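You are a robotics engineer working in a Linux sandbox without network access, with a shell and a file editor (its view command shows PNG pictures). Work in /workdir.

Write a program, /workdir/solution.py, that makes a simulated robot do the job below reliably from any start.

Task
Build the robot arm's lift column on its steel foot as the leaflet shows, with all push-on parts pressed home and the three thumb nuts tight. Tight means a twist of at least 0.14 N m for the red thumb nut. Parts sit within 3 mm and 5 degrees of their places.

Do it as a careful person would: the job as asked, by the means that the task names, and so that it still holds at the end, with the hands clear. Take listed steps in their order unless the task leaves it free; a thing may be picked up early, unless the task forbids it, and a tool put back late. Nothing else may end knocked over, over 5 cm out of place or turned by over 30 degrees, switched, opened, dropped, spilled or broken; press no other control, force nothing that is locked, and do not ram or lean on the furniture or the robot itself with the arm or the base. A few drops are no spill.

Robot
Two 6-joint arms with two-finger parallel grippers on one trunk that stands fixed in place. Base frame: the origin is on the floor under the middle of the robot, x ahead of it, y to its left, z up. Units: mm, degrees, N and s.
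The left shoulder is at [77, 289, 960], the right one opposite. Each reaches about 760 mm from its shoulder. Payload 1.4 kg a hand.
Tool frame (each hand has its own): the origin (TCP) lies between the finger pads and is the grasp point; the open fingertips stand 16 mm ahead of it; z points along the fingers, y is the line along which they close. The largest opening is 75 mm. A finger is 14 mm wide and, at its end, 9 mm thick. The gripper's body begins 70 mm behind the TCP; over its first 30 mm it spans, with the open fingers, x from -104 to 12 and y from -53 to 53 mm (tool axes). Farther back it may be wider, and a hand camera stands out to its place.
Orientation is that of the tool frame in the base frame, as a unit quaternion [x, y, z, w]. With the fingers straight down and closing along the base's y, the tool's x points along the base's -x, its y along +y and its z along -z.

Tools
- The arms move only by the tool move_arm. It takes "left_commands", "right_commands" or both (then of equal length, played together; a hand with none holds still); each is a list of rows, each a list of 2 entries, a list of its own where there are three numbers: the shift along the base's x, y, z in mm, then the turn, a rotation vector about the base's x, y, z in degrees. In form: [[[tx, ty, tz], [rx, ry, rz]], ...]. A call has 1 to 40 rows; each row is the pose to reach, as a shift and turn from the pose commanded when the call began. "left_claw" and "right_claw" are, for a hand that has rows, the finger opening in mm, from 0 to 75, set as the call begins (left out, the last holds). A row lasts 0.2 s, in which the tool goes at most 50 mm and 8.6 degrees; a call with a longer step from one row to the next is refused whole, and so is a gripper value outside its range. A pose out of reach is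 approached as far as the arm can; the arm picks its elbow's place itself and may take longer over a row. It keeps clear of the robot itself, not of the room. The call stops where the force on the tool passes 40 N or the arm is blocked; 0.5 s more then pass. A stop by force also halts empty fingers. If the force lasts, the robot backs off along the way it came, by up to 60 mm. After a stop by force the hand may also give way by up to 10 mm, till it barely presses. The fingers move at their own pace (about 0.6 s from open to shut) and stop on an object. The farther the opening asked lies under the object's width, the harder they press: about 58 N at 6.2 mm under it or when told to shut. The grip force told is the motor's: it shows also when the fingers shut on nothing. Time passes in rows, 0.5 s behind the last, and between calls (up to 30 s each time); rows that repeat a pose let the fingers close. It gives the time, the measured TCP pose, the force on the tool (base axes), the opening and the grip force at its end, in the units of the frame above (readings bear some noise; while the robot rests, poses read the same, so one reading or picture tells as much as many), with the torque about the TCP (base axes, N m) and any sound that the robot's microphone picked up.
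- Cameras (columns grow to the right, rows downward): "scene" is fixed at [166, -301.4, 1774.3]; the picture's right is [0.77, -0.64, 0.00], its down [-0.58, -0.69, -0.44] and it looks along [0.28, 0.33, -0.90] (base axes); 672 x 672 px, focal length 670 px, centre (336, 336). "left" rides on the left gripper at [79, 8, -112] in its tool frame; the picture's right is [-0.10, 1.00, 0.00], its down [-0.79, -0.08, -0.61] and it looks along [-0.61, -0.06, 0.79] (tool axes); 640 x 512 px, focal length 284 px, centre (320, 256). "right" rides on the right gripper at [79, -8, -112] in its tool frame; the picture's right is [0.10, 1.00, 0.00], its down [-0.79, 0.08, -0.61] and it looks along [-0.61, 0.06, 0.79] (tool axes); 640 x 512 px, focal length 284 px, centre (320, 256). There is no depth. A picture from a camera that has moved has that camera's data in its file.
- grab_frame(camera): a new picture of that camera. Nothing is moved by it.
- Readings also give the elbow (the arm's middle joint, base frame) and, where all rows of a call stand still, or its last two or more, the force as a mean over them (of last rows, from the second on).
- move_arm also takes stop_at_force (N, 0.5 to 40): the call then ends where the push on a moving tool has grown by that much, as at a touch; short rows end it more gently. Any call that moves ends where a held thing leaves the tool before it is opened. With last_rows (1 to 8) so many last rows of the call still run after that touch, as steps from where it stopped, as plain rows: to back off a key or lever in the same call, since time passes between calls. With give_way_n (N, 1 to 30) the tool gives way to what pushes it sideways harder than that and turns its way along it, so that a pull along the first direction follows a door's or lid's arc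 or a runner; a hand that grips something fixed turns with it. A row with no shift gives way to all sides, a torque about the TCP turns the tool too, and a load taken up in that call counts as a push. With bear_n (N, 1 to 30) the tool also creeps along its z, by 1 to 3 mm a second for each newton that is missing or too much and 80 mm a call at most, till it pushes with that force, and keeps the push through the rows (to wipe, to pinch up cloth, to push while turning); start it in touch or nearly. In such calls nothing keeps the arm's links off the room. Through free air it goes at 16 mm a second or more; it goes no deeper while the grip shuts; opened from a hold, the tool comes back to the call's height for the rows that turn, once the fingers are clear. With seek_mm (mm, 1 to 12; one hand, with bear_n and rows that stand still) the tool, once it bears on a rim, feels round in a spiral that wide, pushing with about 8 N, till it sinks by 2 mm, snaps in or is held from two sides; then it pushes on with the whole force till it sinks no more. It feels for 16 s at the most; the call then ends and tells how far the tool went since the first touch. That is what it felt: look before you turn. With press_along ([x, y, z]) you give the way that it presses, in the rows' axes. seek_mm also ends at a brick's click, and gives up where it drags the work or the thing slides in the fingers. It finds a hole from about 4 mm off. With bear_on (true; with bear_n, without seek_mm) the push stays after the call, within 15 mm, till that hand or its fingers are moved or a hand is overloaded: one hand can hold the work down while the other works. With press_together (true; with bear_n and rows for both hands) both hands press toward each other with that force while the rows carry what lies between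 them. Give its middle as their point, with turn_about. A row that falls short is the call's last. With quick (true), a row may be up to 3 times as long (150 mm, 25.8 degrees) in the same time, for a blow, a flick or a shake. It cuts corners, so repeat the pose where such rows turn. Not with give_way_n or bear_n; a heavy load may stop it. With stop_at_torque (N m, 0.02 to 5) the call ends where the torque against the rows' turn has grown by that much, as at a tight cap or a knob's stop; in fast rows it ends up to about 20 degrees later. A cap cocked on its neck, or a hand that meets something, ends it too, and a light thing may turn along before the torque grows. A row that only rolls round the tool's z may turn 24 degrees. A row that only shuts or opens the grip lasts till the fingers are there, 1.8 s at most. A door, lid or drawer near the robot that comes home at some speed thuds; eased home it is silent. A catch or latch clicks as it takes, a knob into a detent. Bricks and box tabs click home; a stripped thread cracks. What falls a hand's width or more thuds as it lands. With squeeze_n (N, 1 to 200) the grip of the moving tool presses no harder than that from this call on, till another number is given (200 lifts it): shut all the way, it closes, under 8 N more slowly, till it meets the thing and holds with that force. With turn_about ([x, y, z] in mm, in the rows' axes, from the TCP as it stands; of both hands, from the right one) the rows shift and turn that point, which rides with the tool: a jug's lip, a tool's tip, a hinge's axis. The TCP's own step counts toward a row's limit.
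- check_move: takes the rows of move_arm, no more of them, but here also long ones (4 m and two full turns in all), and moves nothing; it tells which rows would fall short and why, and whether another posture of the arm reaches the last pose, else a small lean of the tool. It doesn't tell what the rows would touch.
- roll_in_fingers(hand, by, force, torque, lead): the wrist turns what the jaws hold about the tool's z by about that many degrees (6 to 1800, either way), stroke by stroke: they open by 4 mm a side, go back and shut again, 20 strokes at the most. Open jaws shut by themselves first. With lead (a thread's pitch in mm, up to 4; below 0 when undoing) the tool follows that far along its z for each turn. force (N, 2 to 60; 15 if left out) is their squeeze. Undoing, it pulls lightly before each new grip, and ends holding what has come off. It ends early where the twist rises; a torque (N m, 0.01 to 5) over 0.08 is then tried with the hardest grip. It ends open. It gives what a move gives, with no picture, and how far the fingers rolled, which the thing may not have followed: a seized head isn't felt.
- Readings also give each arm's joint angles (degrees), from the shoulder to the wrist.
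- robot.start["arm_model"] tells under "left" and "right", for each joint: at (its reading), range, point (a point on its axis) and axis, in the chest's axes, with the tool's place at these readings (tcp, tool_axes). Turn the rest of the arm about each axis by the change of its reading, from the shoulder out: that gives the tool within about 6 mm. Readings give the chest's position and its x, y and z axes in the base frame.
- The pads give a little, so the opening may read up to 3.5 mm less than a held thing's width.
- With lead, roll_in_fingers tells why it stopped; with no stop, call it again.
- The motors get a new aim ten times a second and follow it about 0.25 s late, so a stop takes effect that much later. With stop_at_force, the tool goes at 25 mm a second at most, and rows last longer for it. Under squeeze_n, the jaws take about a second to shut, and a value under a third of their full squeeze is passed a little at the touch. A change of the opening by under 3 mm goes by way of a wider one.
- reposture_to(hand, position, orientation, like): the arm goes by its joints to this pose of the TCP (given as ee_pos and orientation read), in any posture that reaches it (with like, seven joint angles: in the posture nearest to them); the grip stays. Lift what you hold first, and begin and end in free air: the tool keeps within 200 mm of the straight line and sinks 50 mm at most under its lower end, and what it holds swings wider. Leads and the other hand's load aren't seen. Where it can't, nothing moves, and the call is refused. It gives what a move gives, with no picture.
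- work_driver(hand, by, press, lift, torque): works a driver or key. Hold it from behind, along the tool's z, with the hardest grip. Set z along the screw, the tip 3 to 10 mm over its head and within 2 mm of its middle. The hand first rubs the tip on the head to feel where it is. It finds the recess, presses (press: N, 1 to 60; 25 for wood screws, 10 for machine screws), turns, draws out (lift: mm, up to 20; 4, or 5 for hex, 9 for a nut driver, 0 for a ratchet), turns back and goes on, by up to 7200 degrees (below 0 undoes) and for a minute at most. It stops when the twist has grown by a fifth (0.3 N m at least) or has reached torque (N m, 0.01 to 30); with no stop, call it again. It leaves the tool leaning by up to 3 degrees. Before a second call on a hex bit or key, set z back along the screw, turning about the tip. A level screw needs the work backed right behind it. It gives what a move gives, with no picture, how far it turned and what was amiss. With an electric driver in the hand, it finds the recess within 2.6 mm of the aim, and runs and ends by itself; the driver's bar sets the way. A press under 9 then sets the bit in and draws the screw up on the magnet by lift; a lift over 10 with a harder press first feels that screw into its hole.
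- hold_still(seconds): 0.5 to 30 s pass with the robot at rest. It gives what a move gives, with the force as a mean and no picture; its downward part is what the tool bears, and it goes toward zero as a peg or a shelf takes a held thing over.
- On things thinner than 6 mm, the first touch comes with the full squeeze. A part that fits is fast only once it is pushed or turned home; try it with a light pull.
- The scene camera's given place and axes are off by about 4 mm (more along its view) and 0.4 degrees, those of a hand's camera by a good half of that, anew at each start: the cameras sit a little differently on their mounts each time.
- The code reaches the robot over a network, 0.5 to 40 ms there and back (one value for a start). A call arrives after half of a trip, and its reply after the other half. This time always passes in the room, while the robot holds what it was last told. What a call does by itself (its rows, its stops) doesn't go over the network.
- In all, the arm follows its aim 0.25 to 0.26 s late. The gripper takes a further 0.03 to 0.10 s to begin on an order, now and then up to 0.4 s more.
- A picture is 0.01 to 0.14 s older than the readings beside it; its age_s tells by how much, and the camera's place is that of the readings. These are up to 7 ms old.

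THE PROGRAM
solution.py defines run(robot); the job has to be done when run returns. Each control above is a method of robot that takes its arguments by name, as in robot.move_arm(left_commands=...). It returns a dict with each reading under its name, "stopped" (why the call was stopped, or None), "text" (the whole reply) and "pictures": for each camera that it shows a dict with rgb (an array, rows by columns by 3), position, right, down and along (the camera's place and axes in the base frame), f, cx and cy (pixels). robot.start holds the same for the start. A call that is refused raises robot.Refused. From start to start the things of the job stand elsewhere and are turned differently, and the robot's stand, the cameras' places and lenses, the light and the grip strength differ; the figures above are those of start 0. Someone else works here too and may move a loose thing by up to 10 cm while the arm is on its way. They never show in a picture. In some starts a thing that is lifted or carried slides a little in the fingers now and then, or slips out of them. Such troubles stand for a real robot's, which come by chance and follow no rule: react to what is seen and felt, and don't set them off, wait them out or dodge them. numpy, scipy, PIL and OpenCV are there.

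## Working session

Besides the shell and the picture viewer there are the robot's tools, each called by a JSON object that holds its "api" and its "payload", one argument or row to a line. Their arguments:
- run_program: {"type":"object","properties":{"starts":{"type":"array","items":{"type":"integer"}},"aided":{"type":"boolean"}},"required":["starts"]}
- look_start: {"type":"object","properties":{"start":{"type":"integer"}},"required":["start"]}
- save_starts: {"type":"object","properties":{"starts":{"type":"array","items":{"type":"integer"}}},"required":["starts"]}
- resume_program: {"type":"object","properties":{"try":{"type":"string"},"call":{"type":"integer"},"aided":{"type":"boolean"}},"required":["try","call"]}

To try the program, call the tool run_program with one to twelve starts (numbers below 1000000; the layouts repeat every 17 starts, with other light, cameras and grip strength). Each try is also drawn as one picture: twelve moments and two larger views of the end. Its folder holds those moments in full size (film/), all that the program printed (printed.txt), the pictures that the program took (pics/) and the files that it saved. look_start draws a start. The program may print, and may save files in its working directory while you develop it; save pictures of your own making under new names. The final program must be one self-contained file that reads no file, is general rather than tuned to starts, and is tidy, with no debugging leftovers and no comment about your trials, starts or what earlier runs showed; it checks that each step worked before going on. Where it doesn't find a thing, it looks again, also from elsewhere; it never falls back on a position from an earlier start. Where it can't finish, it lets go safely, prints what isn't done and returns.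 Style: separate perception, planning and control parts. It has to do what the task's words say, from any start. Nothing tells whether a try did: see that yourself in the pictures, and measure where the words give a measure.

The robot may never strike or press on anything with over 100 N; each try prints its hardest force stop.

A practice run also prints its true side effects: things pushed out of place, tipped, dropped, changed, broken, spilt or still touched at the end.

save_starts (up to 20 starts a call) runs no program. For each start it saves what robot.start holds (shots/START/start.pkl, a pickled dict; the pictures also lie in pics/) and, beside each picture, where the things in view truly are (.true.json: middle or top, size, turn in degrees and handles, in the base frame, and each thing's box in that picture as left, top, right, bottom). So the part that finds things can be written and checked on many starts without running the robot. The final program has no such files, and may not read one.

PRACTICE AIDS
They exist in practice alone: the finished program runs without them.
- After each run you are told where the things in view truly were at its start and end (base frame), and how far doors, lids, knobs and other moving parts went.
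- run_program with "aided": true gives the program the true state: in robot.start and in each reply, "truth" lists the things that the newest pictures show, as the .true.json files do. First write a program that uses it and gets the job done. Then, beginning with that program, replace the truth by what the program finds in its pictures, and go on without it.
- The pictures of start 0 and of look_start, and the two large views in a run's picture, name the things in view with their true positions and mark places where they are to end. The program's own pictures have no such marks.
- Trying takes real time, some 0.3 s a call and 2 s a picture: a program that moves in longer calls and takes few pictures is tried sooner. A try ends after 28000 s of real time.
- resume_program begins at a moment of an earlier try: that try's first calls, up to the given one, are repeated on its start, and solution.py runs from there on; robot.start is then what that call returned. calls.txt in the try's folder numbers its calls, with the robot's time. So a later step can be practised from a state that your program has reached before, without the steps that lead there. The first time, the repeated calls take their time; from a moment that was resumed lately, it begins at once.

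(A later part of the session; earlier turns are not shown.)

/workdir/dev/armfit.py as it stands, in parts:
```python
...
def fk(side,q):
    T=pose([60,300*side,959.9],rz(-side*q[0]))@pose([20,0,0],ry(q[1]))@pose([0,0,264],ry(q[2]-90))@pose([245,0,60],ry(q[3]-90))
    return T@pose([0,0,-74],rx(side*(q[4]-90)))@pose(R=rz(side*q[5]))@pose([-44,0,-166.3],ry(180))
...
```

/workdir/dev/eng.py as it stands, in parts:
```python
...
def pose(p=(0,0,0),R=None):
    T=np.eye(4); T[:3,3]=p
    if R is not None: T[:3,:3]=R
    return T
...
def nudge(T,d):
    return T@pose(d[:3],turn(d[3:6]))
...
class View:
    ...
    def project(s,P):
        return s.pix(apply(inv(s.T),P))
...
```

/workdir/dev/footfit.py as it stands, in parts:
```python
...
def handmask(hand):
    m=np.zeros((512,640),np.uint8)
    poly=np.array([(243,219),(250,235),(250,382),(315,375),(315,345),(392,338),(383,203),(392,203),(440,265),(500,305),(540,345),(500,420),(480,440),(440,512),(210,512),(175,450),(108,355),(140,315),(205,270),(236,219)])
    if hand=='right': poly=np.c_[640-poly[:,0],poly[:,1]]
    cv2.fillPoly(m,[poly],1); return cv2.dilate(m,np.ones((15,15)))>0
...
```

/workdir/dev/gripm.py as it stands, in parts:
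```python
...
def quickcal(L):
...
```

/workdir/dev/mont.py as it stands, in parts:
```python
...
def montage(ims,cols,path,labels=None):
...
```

View /workdir/start0/pics/000_scene.png

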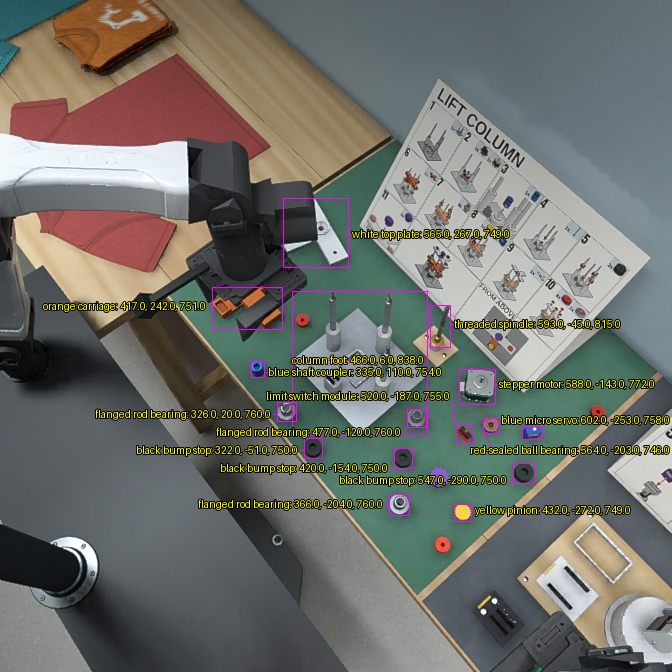

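```bash
cd /workdir/dev; for f in armfit.py base0.py cal2.py calib.py fing2.py footfit.py gripm.py kin1.py mont.py; do echo "#### $f"; cat $f; done; ls ../tmp ../runs/003_start1 ../runs/004_start15 ../runs/004_start15/pics
```

```text
#### armfit.py
from cal2 import *
from scipy.optimize import least_squares
FD={'z0':0,'w':84.8,'y1':79.3,'top':191.2,'y0': -70, 'th': 8, 'rx': 58, 'ry': 58, 'sr': 12, 'sz': 74.3, 'rr': 4.85, 'rz': 173.5, 'tr': 2.65, 'pi': 21.4, 'po': 24.8, 'pz': 18.5, 'g': 9.1, 'tw': 12.8, 'ty0': -60.7, 'ty1': -43.4, 'tz': 52.2, 'hw': 8.5, 'h1': -56.9, 'h2': -46.8, 'ht': 1.8, 'hz': 60.6}
def rz(a): return turn([0,0,a])
def ry(a): return turn([0,a,0])
def rx(a): return turn([a,0,0])
def fk(side,q):
    T=pose([60,300*side,959.9],rz(-side*q[0]))@pose([20,0,0],ry(q[1]))@pose([0,0,264],ry(q[2]-90))@pose([245,0,60],ry(q[3]-90))
    return T@pose([0,0,-74],rx(side*(q[4]-90)))@pose(R=rz(side*q[5]))@pose([-44,0,-166.3],ry(180))
if __name__=='__main__':
  sh=foot2(FD); F=pickle.load(open('footposes.pkl','rb')); i=0
  for s in (1,4,13):
    rows={'left':[],'right':[]}
    for l in pickle.load(open(f'../runs/003_start{s}/log.pkl','rb')):
        if l['tag']!='foot': continue
        v=View(l['pic']); v.mask=handmask(l['cam']); v.T,T,q=F[i]; i+=1
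        q=refine(v,sh,T,(4,3,3,2,2,1.5,1.5)); h=l['cam']; st=l['st']
        E=pose(st[h+'_ee_pos'],Rotation.from_quat(st[h+'_orientation']).as_matrix())
        j=np.array(st[h+'_joint angles'])[[0,1,3,4,5,6]]
        if q>0.55: rows[h].append((j,inv(E)@v.read,v.T,T,gap(fk(1 if h=='left' else -1,j),E)))
    for h,R in rows.items():
        if len(R)<4: continue
        side=1 if h=='left' else -1
        def res(x,prior=True):
            r=[gap(nudge(fk(side,j+x[:6])@C,x[6:12]),T@pose([x[12],x[13],0],rz(x[14]))@inv(T)@Tc) for j,C,Tc,T,_ in R]
            if not prior: return np.array(r)
            return np.r_[(np.array(r)*[1,1,1,4,4,4]).ravel(),x[:6]/3,x[6:9]/1.5,x[9:12]/0.2,x[12:]/0.4]
        o=least_squares(res,np.zeros(15))
        print(s,h,o.x); print(np.c_[res(o.x,False),[r[0] for r in R]]); print('fk',np.abs([r[4] for r in R]).max(0))
#### base0.py
import os, sys, time, pickle
import numpy as np
from scipy.spatial.transform import Rotation as Rot
from kin1 import ik, tool
np.set_printoptions(precision=1,suppress=True,linewidth=190)
SIDE={'left':1,'right':-1}
class Bot:
    def __init__(s,robot):
        s.robot=robot; s.st=robot.start; s.log=[]
        s.cmd={h:s.meas(h) for h in SIDE}
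    def meas(s,h):
        return np.array(s.st[h+'_ee_pos']),Rot.from_quat(s.st[h+'_orientation']).as_matrix()
    def after(s,h,st):
        s.st=st
        if st['stopped'] or any('out of reach' in k for k in st):
            print('  !!',st['stopped'],[ (k,v) for k,v in st.items() if 'out of reach' in k])
            s.cmd[h]=s.meas(h)
    def go(s,h,p,R,claw=None,step=40,hold=0,verbose=True,**kw):
        p=np.array(p,float)
        q,m,D=ik(SIDE[h],p,R)
        if m<0 or D>514: print('unreachable',h,p,q,D); return False
        p0,R0=s.cmd[h]; d=p-p0; rv=np.degrees(Rot.from_matrix(R@R0.T).as_rotvec())
        n=int(max(np.linalg.norm(d)/step,np.linalg.norm(rv)/7))+1
        rows=[[list(d*(i+1)/n),list(rv*(i+1)/n)] for i in range(n)]
        rows+=[rows[-1]]*hold
        kw[h+'_commands']=rows
        if claw is not None: kw[h+'_claw']=claw
        s.cmd[h]=(p,R)
        s.after(h,s.robot.move_arm(**kw))
        pm,Rm=s.meas(h)
        if verbose: print(h,'t',s.st['clock'],'cmd',p,'err',pm-p,np.degrees(Rot.from_matrix(Rm@R.T).as_rotvec()),'dq',np.array(s.st[h+'_joint angles'])[[0,1,3,4,5,6]]-q,'F',s.st[h+'_contact_force'],'w',s.st[h+'_grip_width'])
        return True
    def snap(s,cam,tag=''):
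        r=s.robot.grab_frame(camera=cam)
        s.log.append(dict(tag=tag,cam=cam,pic=r['pictures'][cam],truth=r.get('truth'),st={k:v for k,v in s.st.items() if k!='pictures'},cmd=dict(s.cmd)))
        return r['pictures'][cam]
    def save(s):
        pickle.dump(s.log,open('log.pkl','wb'))
def azim(h,p):
    return np.degrees(np.arctan2(p[1]-300*SIDE[h],p[0]-60))
#### cal2.py
from calib import *
import footfit
def foot2(d,like=None):
    g=type('o',(),d)
    c=[]
    for x,y in ((g.rx,0),(-g.rx,0),(0,g.ry)):
        c+=[(x,y,g.sr,g.th,g.sz),(x,y,g.rr,g.sz,g.rz),(x,y,g.tr,g.rz,g.top)]
    p=[box(-g.w,g.w,g.y0,g.y1,g.z0,g.th),box(-g.po,-g.pi,-g.po,g.po,g.th,g.pz),box(g.pi,g.po,-g.po,g.po,g.th,g.pz),box(-g.po,g.po,g.pi,g.po,g.th,g.pz),box(-g.po,-g.g,-g.po,-g.pi,g.th,g.pz),box(g.g,g.po,-g.po,-g.pi,g.th,g.pz),
       box(-g.tw,g.tw,g.ty0,g.ty1,g.th,g.tz),box(-g.hw,g.hw,g.h1-g.ht,g.h1+g.ht,g.tz,g.hz),box(-g.hw,g.hw,g.h2-g.ht,g.h2+g.ht,g.tz,g.hz)]
    return Shape(c,p,like=like)
D={'z0':0,'w':85,'y1':80,'top':192,'y0': -70, 'th': 6, 'rx': 58, 'ry': 58, 'sr': 12, 'sz': 73, 'rr': 4.84, 'rz': 173, 'tr': 2.79, 'pi': 21.55, 'po': 25.06, 'pz': 17.36, 'g': 9.26, 'tw': 12.9, 'ty0': -61, 'ty1': -43.5, 'tz': 51, 'hw': 8.48, 'h1': -57, 'h2': -47, 'ht': 1.77, 'hz': 59.5}
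if __name__=='__main__':
  for gam in (1,2.2):
   for S in (1,4,13):
    F=pickle.load(open('footposes.pkl','rb')); obs=[]; i=0
    for s in (1,4,13):
        for l in pickle.load(open(f'../runs/003_start{s}/log.pkl','rb')):
            if l['tag']!='foot': continue
            v=View(l['pic']); v.mask=handmask(l['cam']); v.T,T,q=F[i]; i+=1
            v.img=cv2.GaussianBlur(255*(v.rgb.astype(np.float32)/255)**gam,(0,0),0.6)
            if q>0.4 and s==S: obs.append([v,T])
    d=D
    print(gam,S,len(obs))
    for it in range(2): d=calib(foot2,d,[k for k in D if k not in('rx','th')],obs,verbose=it==1)
#### calib.py
from footfit import *
def calib(build,dims,free,obs,sched=(3,2,2,1.5,1.5),prior=np.ones(6)*0.02,verbose=True,extra=None):
    """obs: list of [view,T]; the object's pose T is refined per view"""
    dims=dict(dims)
    for reach in sched:
        sh=build(dims); alts=[build({**dims,k:dims[k]+0.01},like=sh) for k in free]
        H=np.eye(len(free))*0.3; g=np.zeros(len(free)); keep=[]
        for o in obs:
            v,T=o[:2]; idx,P,uv,n=v.outline(sh,T,o[2] if len(o)>2 else ()); d,w=v.find(uv,n,reach); C=inv(v.T)@T; eye=inv(C)[:3,3]
            j=jac(v,apply(C,P),n)@C[:3,:3]; J=np.c_[j,np.radians(np.cross(P,j))]
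            K=np.stack([((a.edges(eye)[0][idx]-P)*j).sum(1)/0.01 for a in alts],1)
            W=w/(1+(d/(0.4*reach))**2)
            A=np.linalg.inv(J.T@(W[:,None]*J)+np.diag(prior)); B=J.T@(W[:,None]*K); b=J.T@(W*d)
            H+=K.T@(W[:,None]*K)-B.T@A@B; g+=K.T@(W*d)-B.T@A@b; keep.append((A,B,b,(w*(abs(d)<.8)).mean()))
        x=np.linalg.solve(H,g)
        for k,dx in zip(free,x): dims[k]+=dx
        for o,(A,B,b,_) in zip(obs,keep): o[1]=nudge(o[1],A@(b-B@x))
    if verbose: print({k:round(float(v),2) for k,v in dims.items()},'q',np.round(np.mean([k[3] for k in keep]),3))
    return dims
if __name__=='__main__':
    F=pickle.load(open('footposes.pkl','rb')); obs=[]; i=0
    for s in (1,4,13):
        for l in pickle.load(open(f'../runs/003_start{s}/log.pkl','rb')):
            if l['tag']!='foot': continue
            v=View(l['pic']); v.mask=handmask(l['cam']); v.T,T,q=F[i]; i+=1
            if q>0.42: obs.append([v,T])
    d=D0
    for it in range(4): d=calib(foot,d,list(D0),obs)
#### fing2.py
from fing import *
G0=dict(xa=-6,xb=6,zt=16,tt=2,bx1=-27,bx2=-50,by0=0,by1=.8,by2=1.5,ox1=7,oy1=7,ox2=7,oy2=14,ox3=8,oy3=21,oz3=-50,oz1=-10,oz2=-30,ya=0)
def fingers(d,w,like=None):
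    g=type('o',(),d); L=[]
    for s in (-1,1):
        y=w/2
        back=[(g.xb-1,s*(y+g.by0),g.zt),(g.xa,s*(y+g.ya),g.zt),(g.bx1,s*(y+g.by1),-7),(g.bx2,s*(y+g.by2),-25)]
        out=[(g.xb,s*(y+g.tt),g.zt-1),(g.ox1,s*(y+g.oy1),g.oz1),(g.ox2,s*(y+g.oy2),g.oz2),(g.ox3,s*(y+g.oy3),g.oz3)]
        if w>20: L+=list(zip(back,back[1:]))
        L+=list(zip(out,out[1:]))+[((g.xb,s*(y+.7),g.zt),(g.xb,s*(y+1.3),g.zt))]*3
    return Shape(lines=L,like=like,step=1.5)
M={'left':[],'right':[]}; obs=[]
for s in range(17):
    d=pickle.load(open(f'../shots/{s}/start.pkl','rb'))
    for h in M:
        v=toolview(d['pictures'][h],d,h); M[h].append(v.T); obs.append((s,h,v,d[h+'_grip_width']))
for h in M:
    m=np.mean(M[h],0); print(h,np.round(m*[1000,1000,1000,1],1),np.std(M[h],0)[:3,3])
    U,_,V=np.linalg.svd(m[:3,:3]); M[h]=pose(m[:3,3],U@V); print(Rotation.from_matrix(U@V).as_euler('ZXZ',degrees=True))
for l in pickle.load(open('../runs/004_start15/log.pkl','rb')):
    if l['tag']=='fingers': obs.append((15,'left',toolview(l['pic'],l['st'],'left'),l['st']['left_grip_width']))
keys=sorted({o[:2] for o in obs}); X={k:np.zeros(6) for k in keys}
d=dict(G0); free=[k for k in G0 if k not in('zt',)]
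pri=1/np.array([1.5,1.5,1.5,.15,.15,.15])**2
for reach in (8,6,6,4,4,3,3,2,2,2,1.5,1.5):
    n0=len(free); H=np.zeros((n0+6*len(keys),)*2); g=np.zeros(len(H))
    H[:n0,:n0]=np.eye(n0)*(1 if reach<5 else 100); g[:n0]=[(G0[k]-d[k])*1 for k in free]; Q=[]
    for i,k in enumerate(keys):
        sl=slice(n0+6*i,n0+6*i+6); H[sl,sl]+=np.diag(pri); g[sl]-=pri*X[k]
    for s,h,v,w in obs:
        v.T=nudge(M[h],X[s,h]); shp=fingers(d,w); alts=[fingers({**d,k:d[k]+.01},w,shp) for k in free]
        idx,P,uv,n=v.outline(shp,np.eye(4)); dd,ww=v.find(uv,n,reach); C=inv(v.T); Y=apply(C,P); j=jac(v,Y,n)
        J=np.zeros((len(P),len(H))); i=keys.index((s,h)); J[:,n0+6*i:n0+6*i+6]=-np.c_[j,np.radians(np.cross(Y,j))]
        J[:,:n0]=np.stack([((a.P[idx]-P)*(j@C[:3,:3])).sum(1)/.01 for a in alts],1)
        W=ww/(1+(dd/(0.4*reach))**2); H+=J.T@(W[:,None]*J); g+=J.T@(W*dd); Q.append((ww*(abs(dd)<.6)).mean())
    x=np.linalg.solve(H,g)
    for k,dx in zip(free,x): d[k]+=dx
    for i,k in enumerate(keys): X[k]+=x[n0+6*i:n0+6*i+6]
print({k:round(float(v),2) for k,v in d.items()}); print(np.round(Q,2)); A=np.array(list(X.values())); print(A.mean(0),A.std(0))
for k in keys:
    if k[0] in (1,4,13,15): print(k,X[k])
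ims=[]
for o in (obs[2],obs[9],obs[-4],obs[-6]):
    o[2].rgb=(255*(o[2].rgb/255.)**0.5).astype(np.uint8); ims.append(draw(o[2],[(fingers(d,o[3]),np.eye(4))],3,(160,190,480,350)))
montage(ims,2,'../tmp/a.png')
#### footfit.py
from eng import *
from mont import *
import sys
np.set_printoptions(precision=2,suppress=True,linewidth=190)
D0=dict(y0=-71,th=8,rx=60,ry=60,sr=11,sz=73,rr=5,rz=174.5,tr=3,pi=21.7,po=24.8,pz=19.5,g=9,tw=12,ty0=-61.5,ty1=-44.5,tz=51,hw=9,h1=-58.5,h2=-47.5,ht=1.8,hz=59)
def foot(d,like=None):
    globals().update({'_'+k:v for k,v in d.items()})
    c=[]
    for x,y in ((_rx,0),(-_rx,0),(0,_ry)):
        c+=[(x,y,_sr,_th,_sz),(x,y,_rr,_sz,_rz),(x,y,_tr,_rz,192)]
    p=[box(-85,85,_y0,_y0+150,0,_th),box(-_po,-_pi,-_po,_po,_th,_pz),box(_pi,_po,-_po,_po,_th,_pz),box(-_po,_po,_pi,_po,_th,_pz),box(-_po,-_g,-_po,-_pi,_th,_pz),box(_g,_po,-_po,-_pi,_th,_pz),
       box(-_tw,_tw,_ty0,_ty1,_th,_tz),box(-_hw,_hw,_h1-_ht,_h1+_ht,_tz,_hz),box(-_hw,_hw,_h2-_ht,_h2+_ht,_tz,_hz)]
    return Shape(c,p,like=like)
def handmask(hand):
    m=np.zeros((512,640),np.uint8)
    poly=np.array([(243,219),(250,235),(250,382),(315,375),(315,345),(392,338),(383,203),(392,203),(440,265),(500,305),(540,345),(500,420),(480,440),(440,512),(210,512),(175,450),(108,355),(140,315),(205,270),(236,219)])
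    if hand=='right': poly=np.c_[640-poly[:,0],poly[:,1]]
    cv2.fillPoly(m,[poly],1); return cv2.dilate(m,np.ones((15,15)))>0
def jac(view,Y,n):
    # d(n.uv)/d(camera-frame point)
    return view.f/Y[:,2:]*np.c_[n,-(n*Y[:,:2]).sum(1)/Y[:,2]]
def coarse(view,sh,T,rot=6):
    best=None
    gx=cv2.Sobel(view.img,-1,1,0)/8; gy=cv2.Sobel(view.img,-1,0,1)/8
    norm=(view.img.mean(2)+60)/100
    maps=[]
    for a in np.arange(8)*np.pi/8:
        g=np.linalg.norm(gx*np.cos(a)+gy*np.sin(a),axis=2)/norm; h=np.linalg.norm(-gx*np.sin(a)+gy*np.cos(a),axis=2)/norm
        m=np.clip((g-h)/12,0,1); m[view.mask]=0; maps.append(cv2.GaussianBlur(m,(0,0),1.5))
    maps=np.array(maps)
    _,P,uv,n=view.outline(sh,T); Y=apply(inv(view.T)@T,P)[::3]; k=(np.round(np.arctan2(n[::3,1],n[::3,0])/np.pi*8).astype(int))%8
    g=np.arange(-rot,rot+.1,0.5); G=np.stack(np.meshgrid(g,g,g[::2]),-1).reshape(-1,3)
    u=view.pix(Y@Rotation.from_rotvec(np.radians(G)).as_matrix()).round().astype(int)
    sc=maps[k,u[...,1].clip(0,511),u[...,0].clip(0,639)].mean(1)
    view.T=view.T@pose(R=turn(G[sc.argmax()])); return sc.max()
def refine(view,sh,T,sched=(8,6,6,4,4,3,3,2,2,1.5)):
    for reach in sched:
        _,P,uv,n=view.outline(sh,T); d,w=view.find(uv,n,reach)
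        Y=apply(inv(view.T)@T,P); j=jac(view,Y,n); J=-np.c_[j,np.radians(np.cross(Y,j))]
        x=np.zeros(6)
        for it in range(4):
            W=w/(1+((d-J@x)/(0.3*reach))**2)
            x=np.linalg.solve(J.T@(W[:,None]*J)+np.eye(6)*0.05,J.T@(W*d))
        view.T=nudge(view.T,x)
    return (w*(abs(d)<0.8)).mean()
if __name__=='__main__':
    sh=foot(D0); V=[]
    for s in (1,4,13):
        L=pickle.load(open(f'../runs/003_start{s}/log.pkl','rb'))
        for l in L:
            if l['tag']!='foot': continue
            t=[t for t in l['truth'] if t['name']=='column foot'][0]
            T=pose([*t['centre'][:2],742],turn([0,0,t['yaw']]))@pose([0,-4,0])
            v=View(l['pic']); v.mask=handmask(l['cam']); c=coarse(v,sh,T); q=refine(v,sh,T)
            print(s,l['cam'],round(c,2),round(q,2),gap(v.read,v.T)); V.append((v,T,q,s,l))
    pickle.dump([(v.T,T,q) for v,T,q,_,_ in V],open('footposes.pkl','wb'))
    montage([draw(V[i][0],[(sh,V[i][1])],3,(160,0,480,300)) for i in (6,7,12,25)],2,'../tmp/a.png')
#### gripm.py
from armfit import *
sh=foot2(FD)
def quickcal(L):
    t=[t for t in L[0]['truth'] if t['name']=='column foot'][0]
    T=pose([*t['centre'][:2],742],turn([0,0,t['yaw']]))@pose([0,-5,0]); out={}
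    for h in ('left','right'):
        R=[]; side=1 if h=='left' else -1
        for l in L:
            if l['tag']!='foot' or l['cam']!=h: continue
            v=View(l['pic']); v.mask=handmask(h); coarse(v,sh,T); q=refine(v,sh,T); st=l['st']
            E=pose(st[h+'_ee_pos'],Rotation.from_quat(st[h+'_orientation']).as_matrix())
            if q>0.55: R.append((np.array(st[h+'_joint angles'])[[0,1,3,4,5,6]],inv(E)@v.read,v.T))
        res=lambda x: np.r_[(np.array([gap(nudge(fk(side,j+x[:6])@C,x[6:12]),Tc) for j,C,Tc in R])*[1,1,1,4,4,4]).ravel(),x[:6]/3,x[6:9]/1.5,x[9:12]/0.2]
        o=least_squares(res,np.zeros(12)); out[h]=o.x; print(h,len(R),o.x,o.cost)
    return T,out
def rect(v,E,o,a,b,ra,rb,k=4):
    A,B=np.meshgrid(np.arange(ra[0],ra[1],1/k),np.arange(rb[0],rb[1],1/k))
    P=np.array(o)+A[...,None]*np.array(a)+B[...,None]*np.array(b)
    im=cv2.remap((255*(v.rgb/255.)**0.5).astype(np.uint8),v.project(apply(E,P)).astype(np.float32),None,cv2.INTER_CUBIC)
    ov=im.copy()
    for x in range(ra[0],ra[1],10):
        cv2.line(ov,((x-ra[0])*k,0),((x-ra[0])*k,9999),(255,0,0) if x==0 else (0,255,255),1)
        if x%20==0: cv2.putText(im,str(x),((x-ra[0])*k,12),0,.4,(255,0,0))
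    for y in range(rb[0],rb[1],10):
        cv2.line(ov,(0,(y-rb[0])*k),(9999,(y-rb[0])*k),(255,0,0) if y==0 else (0,255,255),1)
        if y%20==0: cv2.putText(im,str(y),(0,(y-rb[0])*k),0,.4,(255,0,0))
    return cv2.addWeighted(im,.75,ov,.25,0)
if __name__=='__main__':
    L=pickle.load(open('../runs/004_start15/log.pkl','rb')); T,cal=quickcal(L)
    H=[l for l in L if l['tag']=='hand']; V=[]
    for l in H:
        v=View(l['pic']); st=l['st']; J=lambda h:np.array(st[h+'_joint angles'])[[0,1,3,4,5,6]]
        if l['cam']=='right':
            E=pose(st['right_ee_pos'],Rotation.from_quat(st['right_orientation']).as_matrix())
            v.T=nudge(fk(-1,J('right')+cal['right'][:6])@inv(E)@v.read,cal['right'][6:])
        elif not V: print(refine(v,sh,T,(4,3,3,2,2)),gap(v.read,v.T)); S=v.T
        else: v.T=S
        V.append((v,fk(1,J('left')+cal['left'][:6])))
    ims=[rect(*V[2],[0,40,0],[1,0,0],[0,0,1],(-140,110),(-260,30),3),rect(*V[6],[0,0,0],[1,0,0],[0,0,1],(-140,110),(-260,30),3),rect(*V[0],[5,0,0],[0,1,0],[0,0,1],(-80,80),(-260,30),3)]
    cv2.imwrite('../tmp/a.png',np.hstack(ims)[...,::-1])
#### kin1.py
import numpy as np
from scipy.spatial.transform import Rotation as Rot
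LIM=np.array([[-148,173],[-88,118],[2,175],[-88,88],[2,178],[-118,118.]])
def ik(side,p,R):
    # side=+1 left, -1 right ; p (...,3), R (...,3,3)
    W=p+R@np.array([-44,0,-166.3])
    dx=W[...,0]-60; dy=W[...,1]-300*side
    az=np.arctan2(dy,dx); r=np.hypot(dx,dy)
    u=np.stack([np.cos(az),np.sin(az),0*az],-1); v=np.stack([-np.sin(az),np.cos(az),0*az],-1)
    z=R[...,2]; zu=(z*u).sum(-1); zv=(z*v).sum(-1)
    pitch=np.arctan2(zu,-z[...,2]); yaw=np.arcsin(zv)
    d=np.sin(pitch)[...,None]*u; d[...,2]=-np.cos(pitch)
    f=np.cos(pitch)[...,None]*u; f[...,2]=np.sin(pitch)
    g=np.cross(z,-f)
    roll=np.arctan2((R[...,0]*g).sum(-1),-(R[...,0]*f).sum(-1))
    a=r-74*np.sin(pitch)-20; b=W[...,2]+74*np.cos(pitch)-959.9
    L1,L2=264,np.hypot(245,60); D=np.hypot(a,b)
    c=(L1**2+L2**2-D**2)/(2*L1*L2)
    ok=c>-1
    inner=np.arccos(np.clip(c,-1,1))
    q2=np.arctan2(a,b)-np.arccos(np.clip((L1**2+D**2-L2**2)/(2*L1*D),-1,1))
    q3=np.pi/2-(inner-np.pi/2-np.arctan2(60,245))
    q4=np.pi/2-pitch-q2-(q3-np.pi/2)
    q=np.degrees(np.stack([-side*az,q2,q3,q4,np.pi/2+side*yaw,-side*roll],-1))
    m=np.minimum(q-LIM[:,0],LIM[:,1]-q).min(-1)
    return q,np.where(ok,m,-99),D
def tool(az,tilt,lean=0):
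    # az: heading of the hand (0: body away from robot along +x), tilt about tool y
    return (Rot.from_euler('z',az,degrees=True)*Rot.from_euler('y',-tilt,degrees=True)*Rot.from_euler('x',lean,degrees=True)*Rot.from_quat([0,1,0,0])).as_matrix()
if __name__=='__main__':
    np.set_printoptions(precision=1,suppress=True,linewidth=190)
    for s,p,q in ((1,[315,110,981],[0.002,1,-0.003,0]),(-1,[262.7,-461.4,1016.4],[0.002, 1.0, -0.004, 0.002]),(1,[694.9, 140.3, 961.5],[0.003, 0.901, 0.008, 0.433])):
        print(ik(s,np.array(p,float),Rot.from_quat(q).as_matrix()))
    print('max radial reach from the base axis (rows z, columns tilt)')
    tilts=[0,5,10,15,20,25,30,35,40,45,50,60,70,80,90]
    for az in (0,60,90,110):
      print('heading',az,tilts)
      for z in (750,780,810,840,870,900,925,950,975,1000,1030,1060):
        row=[]
        for t in tilts:
            rr=np.arange(200,800,2.)
            best=0
            p=np.stack([60+rr,300+0*rr,z+0*rr],-1)
            q,m,D=ik(1,p,np.broadcast_to(tool(az,t),(len(rr),3,3)))
            ok=(m>0)&(D<512)
            row.append('%3d-%3d'%(rr[ok].min(),rr[ok].max()) if ok.any() else '   -   ')
        print('%4d'%z,' '.join(row))
#### mont.py
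import cv2, numpy as np, pickle
def montage(ims,cols,path,labels=None):
    h=max(i.shape[0] for i in ims); w=max(i.shape[1] for i in ims)
    rows=(len(ims)+cols-1)//cols
    M=np.zeros((rows*h,cols*w,3),np.uint8)
    for k,i in enumerate(ims):
        y,x=(k//cols)*h,(k%cols)*w
        M[y:y+i.shape[0],x:x+i.shape[1]]=i
        if labels: cv2.putText(M,str(labels[k]),(x+3,y+14),0,0.5,(255,255,0),1,cv2.LINE_AA)
    cv2.imwrite(path,M[...,::-1])
../runs/003_start1:
calls.txt
film
film.png
log.pkl
pics
printed.txt
solution.py

../runs/004_start15:
calls.txt
film
film.png
log.pkl
log.txt
pics
printed.txt
solution.py

../runs/004_start15/pics:
000_left.json
000_left.png
000_right.json
000_right.png
000_scene.json
000_scene.png
004_left.json
004_left.png
007_left.json
007_left.png
009_left.json
009_left.png
013_right.json
013_right.png
015_right.json
015_right.png
018_right.json
018_right.png
022_scene.json
022_scene.png
024_scene.json
024_scene.png
026_scene.json
026_scene.png
028_scene.json
028_scene.png
030_scene.json
030_scene.png
032_scene.json
032_scene.png
034_scene.json
034_scene.png
036_left.json
036_left.png
038_left.json
038_left.png
041_left.json
041_left.png
043_left.json
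043_left.png
045_left.json
045_left.png
048_left.json
048_left.png
053_right.json
053_right.png
055_right.json
055_right.png
057_right.json
057_right.png
060_right.json
060_right.png
062_right.json
062_right.png
064_right.json
064_right.png

../tmp:
a.png
b.png
c.png
l.png
```

```bash
cd /workdir/dev; cat > show_leaf.py <<'E'
import pickle,cv2,numpy as np
from mont import *
for s in (15,3):
    L=pickle.load(open(f'../runs/004_start{s}/log.pkl','rb'))
    print([ (i,l['tag'],l['cam']) for i,l in enumerate(L)])
L=pickle.load(open(f'../runs/004_start15/log.pkl','rb'))
ims=[l['pic']['rgb'] for l in L if l['tag'].startswith('leaf')]
montage(ims,2,'../tmp/a.png')
for s in (1,4,13):
    L=pickle.load(open(f'../runs/003_start{s}/log.pkl','rb'))
    print([ (i,l['tag'],l['cam'][0]) for i,l in enumerate(L)])
print(L[0]['truth'][:3])
E
python show_leaf.py
```

```text
[(0, 'foot', 'left'), (1, 'foot', 'left'), (2, 'foot', 'left'), (3, 'foot', 'right'), (4, 'foot', 'right'), (5, 'foot', 'right'), (6, 'hand', 'scene'), (7, 'hand', 'scene'), (8, 'hand', 'scene'), (9, 'hand', 'scene'), (10, 'hand', 'scene'), (11, 'hand', 'scene'), (12, 'hand', 'scene'), (13, 'fingers', 'left'), (14, 'fingers', 'left'), (15, 'fingers', 'left'), (16, 'fingers', 'left'), (17, 'fingers', 'left'), (18, 'fingers', 'left'), (19, 'hand', 'right'), (20, 'hand', 'right'), (21, 'hand', 'right'), (22, 'hand', 'right'), (23, 'hand', 'right'), (24, 'hand', 'right')]
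[(0, 'foot', 'left'), (1, 'foot', 'left'), (2, 'foot', 'left'), (3, 'foot', 'right'), (4, 'foot', 'right'), (5, 'foot', 'right'), (6, 'leaf', 'left'), (7, 'leaf', 'left'), (8, 'leaf', 'left'), (9, 'leaf', 'left'), (10, 'leaf', 'left'), (11, 'leaf', 'right'), (12, 'leaf', 'right'), (13, 'leaf', 'right'), (14, 'leaf', 'right'), (15, 'leaf', 'right')]Traceback (most recent call last):
  File "/workdir/dev/show_leaf.py", line 8, in <module>
    montage(ims,2,'../tmp/a.png')
    ~~~~~~~^^^^^^^^^^^^^^^^^^^^^^
  File "/workdir/dev/mont.py", line 3, in montage
    h=max(i.shape[0] for i in ims); w=max(i.shape[1] for i in ims)
ValueError: max() iterable argument is empty
```

View /workdir/tmp/a.png

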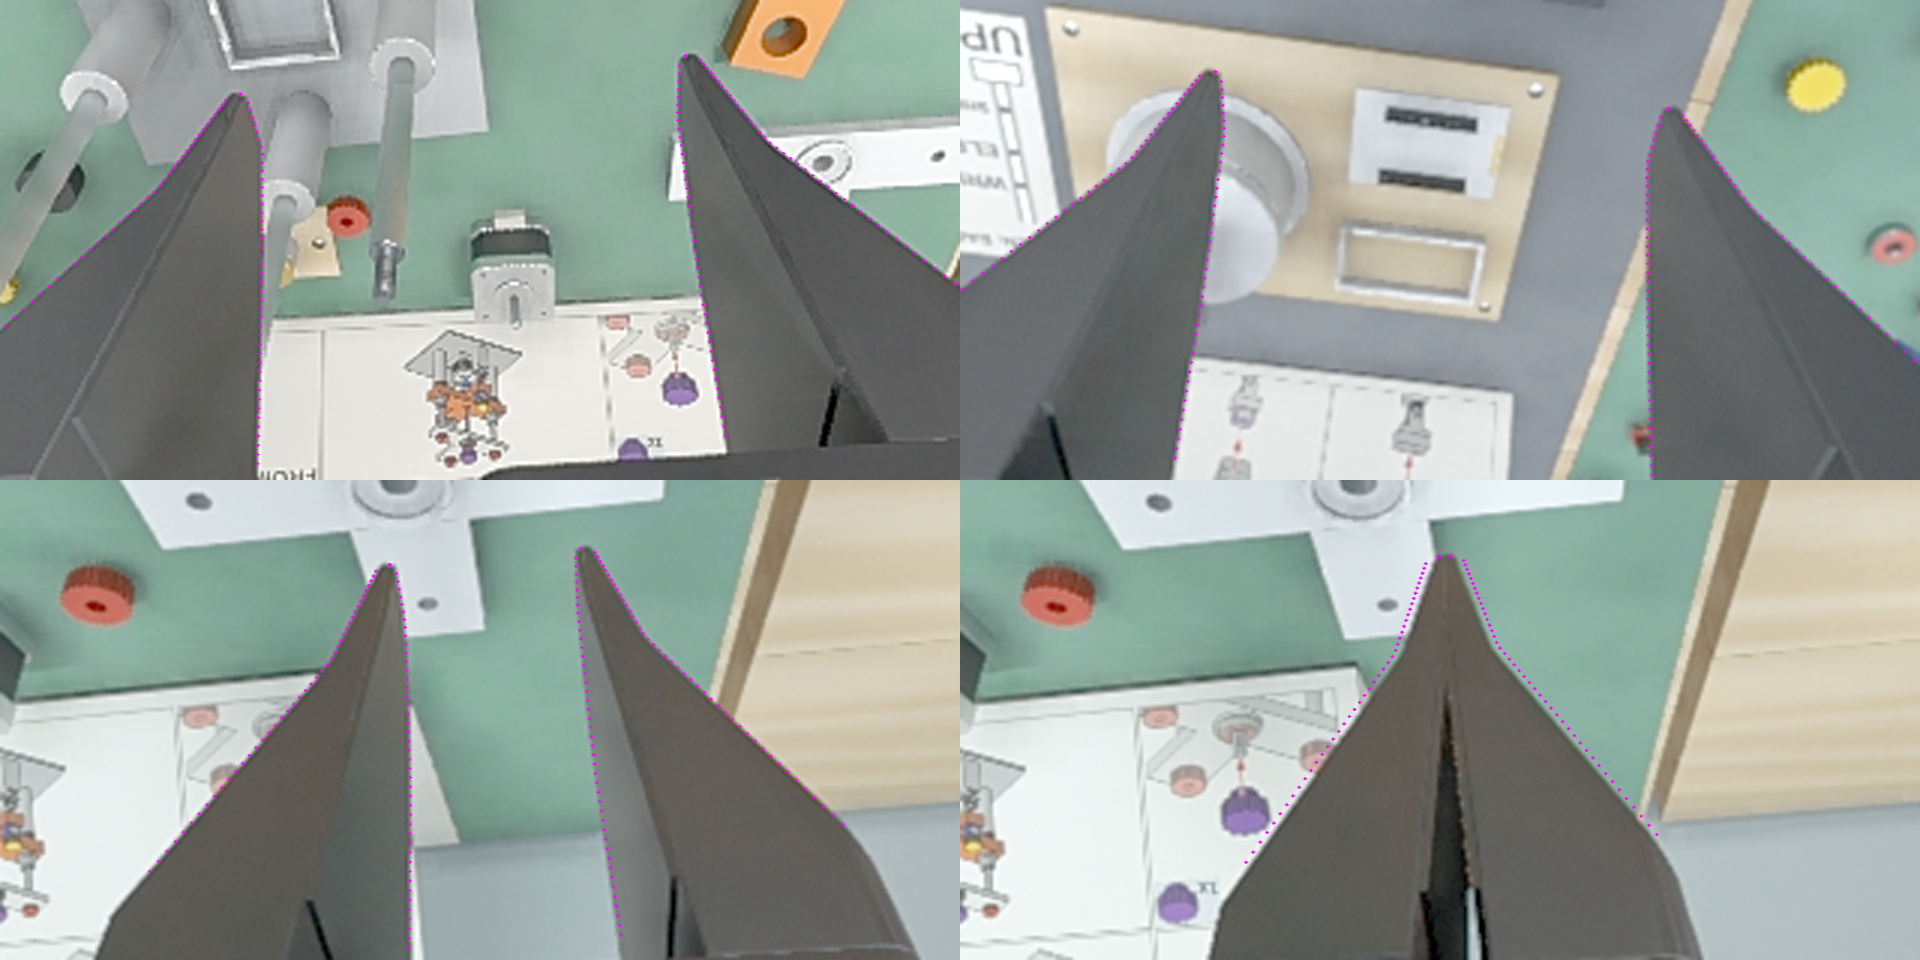

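```bash
cd /workdir/dev; cat > show_leaf.py <<'E'
import pickle,cv2,numpy as np
from mont import *
L=pickle.load(open(f'../runs/004_start3/log.pkl','rb'))
ims=[cv2.resize(l['pic']['rgb'][:300,60:580][::-1,::-1],None,fx=1.2,fy=1.2,interpolation=cv2.INTER_CUBIC) for l in L if l['tag'].startswith('leaf')]
montage(ims,3,'../tmp/a.png')
for s in (1,4,13):
    L=pickle.load(open(f'../runs/003_start{s}/log.pkl','rb'))
    print([ (i,l['tag'],l['cam'][0]) for i,l in enumerate(L)])
print(L[0]['truth'][:3])
E
python show_leaf.py
```

```text
[(0, 'foot', 'l'), (1, 'foot', 'l'), (2, 'foot', 'l'), (3, 'foot', 'l'), (4, 'foot', 'l'), (5, 'foot', 'l'), (6, 'foot', 'l'), (7, 'foot', 'l'), (8, 'foot', 'l'), (9, 'foot', 'l'), (10, 'foot', 'r'), (11, 'foot', 'r'), (12, 'foot', 'r'), (13, 'foot', 'r'), (14, 'foot', 'r'), (15, 'foot', 'r'), (16, 'foot', 'r'), (17, 'foot', 'r'), (18, 'foot', 'r'), (19, 'foot', 'r'), (20, '', 's'), (21, 'stepper motor', 'l'), (22, 'orange carriage', 'l'), (23, 'blue micro servo', 'r'), (24, 'white top plate', 'l'), (25, 'red-sealed ball bearing', 'r'), (26, 'black bump stop', 'r'), (27, 'flanged rod bearing', 'r'), (28, 'blue shaft coupler', 'r'), (29, 'threaded spindle', 'r'), (30, 'limit switch module', 'r'), (31, 'yellow pinion', 'r')]
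[(0, 'foot', 'l'), (1, 'foot', 'l'), (2, 'foot', 'l'), (3, 'foot', 'l'), (4, 'foot', 'l'), (5, 'foot', 'l'), (6, 'foot', 'l'), (7, 'foot', 'l'), (8, 'foot', 'l'), (9, 'foot', 'l'), (10, 'foot', 'r'), (11, 'foot', 'r'), (12, 'foot', 'r'), (13, 'foot', 'r'), (14, 'foot', 'r'), (15, 'foot', 'r'), (16, 'foot', 'r'), (17, 'foot', 'r'), (18, 'foot', 'r'), (19, 'foot', 'r'), (20, '', 's'), (21, 'stepper motor', 'l'), (22, 'orange carriage', 'l'), (23, 'blue micro servo', 'r'), (24, 'white top plate', 'l'), (25, 'red-sealed ball bearing', 'r'), (26, 'black bump stop', 'r'), (27, 'flanged rod bearing', 'r'), (28, 'blue shaft coupler', 'r'), (29, 'threaded spindle', 'r'), (30, 'limit switch module', 'r'), (31, 'yellow pinion', 'r')]
[(0, 'foot', 'l'), (1, 'foot', 'l'), (2, 'foot', 'l'), (3, 'foot', 'l'), (4, 'foot', 'l'), (5, 'foot', 'l'), (6, 'foot', 'l'), (7, 'foot', 'l'), (8, 'foot', 'l'), (9, 'foot', 'l'), (10, 'foot', 'r'), (11, 'foot', 'r'), (12, '', 's'), (13, 'stepper motor', 'l'), (14, 'orange carriage', 'l'), (15, 'blue micro servo', 'l'), (16, 'white top plate', 'l'), (17, 'red-sealed ball bearing', 'l'), (18, 'black bump stop', 'r'), (19, 'flanged rod bearing', 'l'), (20, 'blue shaft coupler', 'r'), (21, 'threaded spindle', 'l'), (22, 'limit switch module', 'r'), (23, 'yellow pinion', 'r')]
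[{'name': 'column foot', 'centre': [351.0, 166.0, 838.0], 'size': [170.0, 150.0, 192.0], 'yaw': -86.0, 'tilt': 0, 'foot_top_z': [742.0, 934.0]}, {'name': 'stepper motor', 'centre': [480.0, 252.0, 772.0], 'size': [42.0, 49.0, 60.0], 'yaw': 60.0, 'tilt': 0, 'foot_top_z': [742.0, 802.0]}, {'name': 'orange carriage', 'centre': [269.0, 384.0, 751.0], 'size': [152.0, 138.0, 18.0], 'yaw': -126.0, 'tilt': 0, 'foot_top_z': [742.0, 760.0]}]
```

View /workdir/tmp/a.png

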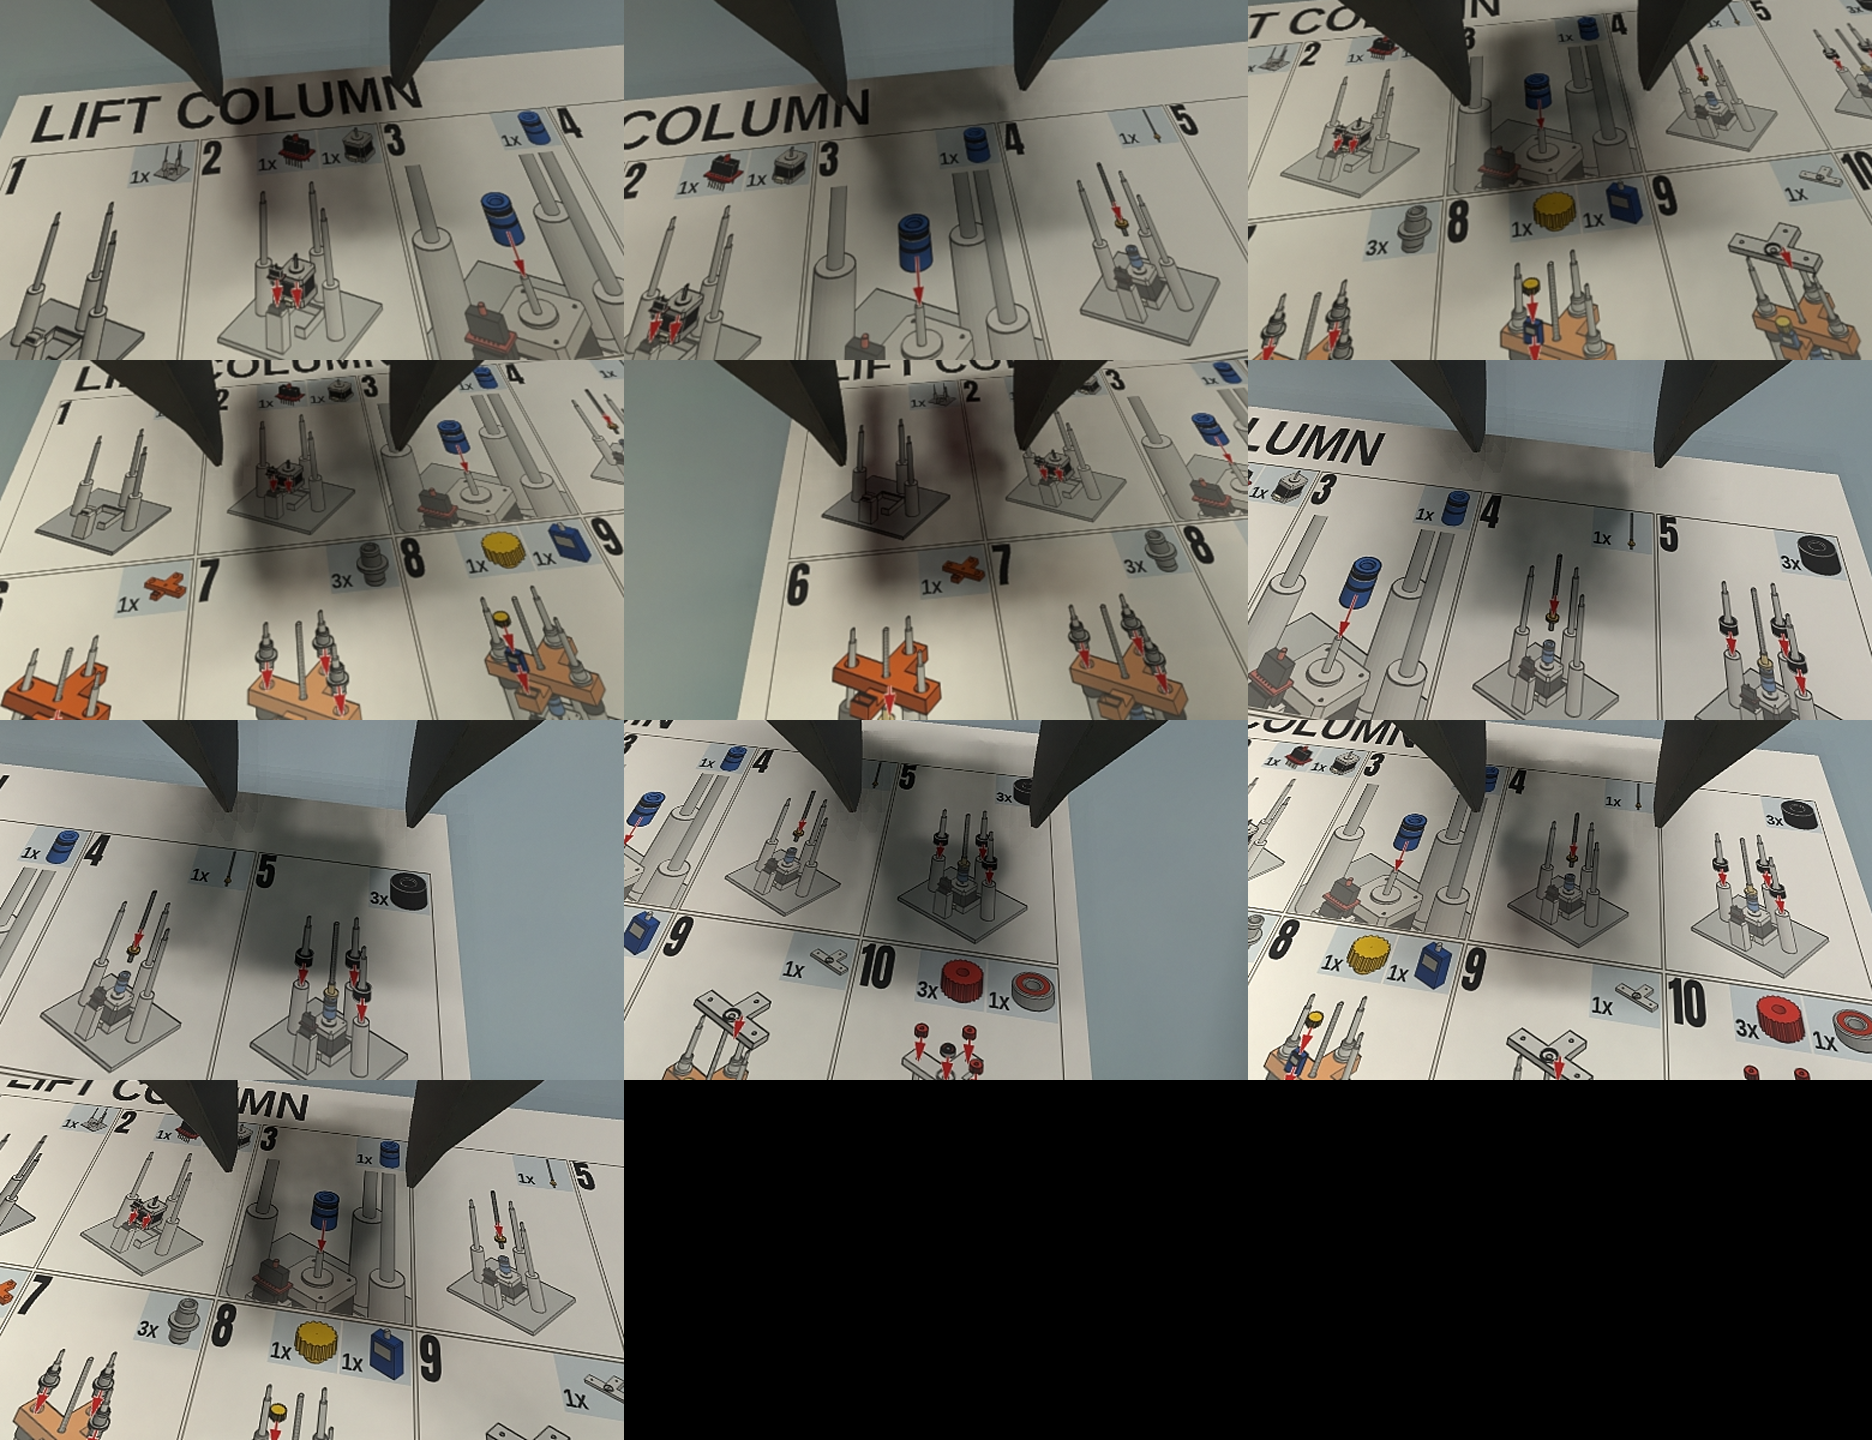

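```bash
cd /workdir/dev; cat > parts0.py <<'E'
from gripm import *
import os
def calibrated(s,run='003'):
    fn=f'../tmp/cal_{run}_{s}.pkl'
    L=pickle.load(open(f'../runs/{run}_start{s}/log.pkl','rb'))
    if os.path.exists(fn): T,cal=pickle.load(open(fn,'rb'))
    else:
        T,cal=quickcal(L); pickle.dump((T,cal),open(fn,'wb'))
    out=[]
    for l in L:
        h=l['cam']
        if h=='scene': continue
        v=View(l['pic']); st=l['st']; side=1 if h=='left' else -1
        E=pose(st[h+'_ee_pos'],Rotation.from_quat(st[h+'_orientation']).as_matrix())
        j=np.array(st[h+'_joint angles'])[[0,1,3,4,5,6]]
        v.T=nudge(fk(side,j+cal[h][:6])@inv(E)@v.read,cal[h][6:]); v.mask=handmask(h); v.tag=l['tag']; v.truth=l['truth']; v.hand=h
        out.append(v)
    return T,out
if __name__=='__main__':
    ims={}
    for s in (1,4,13):
        T,V=calibrated(s)
        for v in V:
            if v.tag=='foot': continue
            c=[t for t in v.truth if t['name']==v.tag]
            c=min(c,key=lambda t:np.linalg.norm(v.project(np.array(t['centre']))-[320,150]))
            u=v.project(np.array(c['centre'])); d=np.linalg.norm(v.T[:3,3]-c['centre']); r=int(max(c['size'])*0.8*v.f/d)+4
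            im=cv2.getRectSubPix(v.rgb,(2*r,2*r),tuple(u))
            ims.setdefault(v.tag,[]).append(cv2.resize(im,(310,310),interpolation=cv2.INTER_CUBIC)[::-1,::-1])
    montage([i for k in ims for i in ims[k]],6,'../tmp/a.png')
E
python parts0.py
```

```text
left 10 [ 0.78 -0.1   0.25 -0.2   2.23  3.37  1.96  0.95 -1.86 -0.    0.1  -0.04] 32.099421784672074
right 9 [ 1.18 -0.36  0.94 -0.57  2.82  4.5   2.36  0.96  0.38  0.01  0.03 -0.07] 18.299601434529528
left 7 [ 1.17 -1.48  1.98 -1.81  2.25  4.53 -0.72  1.95 -3.06  0.05  0.04  0.04] 25.31429557094183
right 10 [ 1.54 -0.36  0.86 -1.6   2.28 -1.01  0.4   0.56  0.06  0.05 -0.07 -0.08] 24.046946335475557
left 10 [-0.71  0.18 -0.61  1.36 -0.26  2.15  1.47  0.87 -2.1   0.13  0.04 -0.06] 9.156325084876118
right 2 [-2.39  2.87 -2.56  4.94 -1.29 -2.2  -1.11  1.76 -0.05  0.04  0.01  0.04] 9.441607269525838
```

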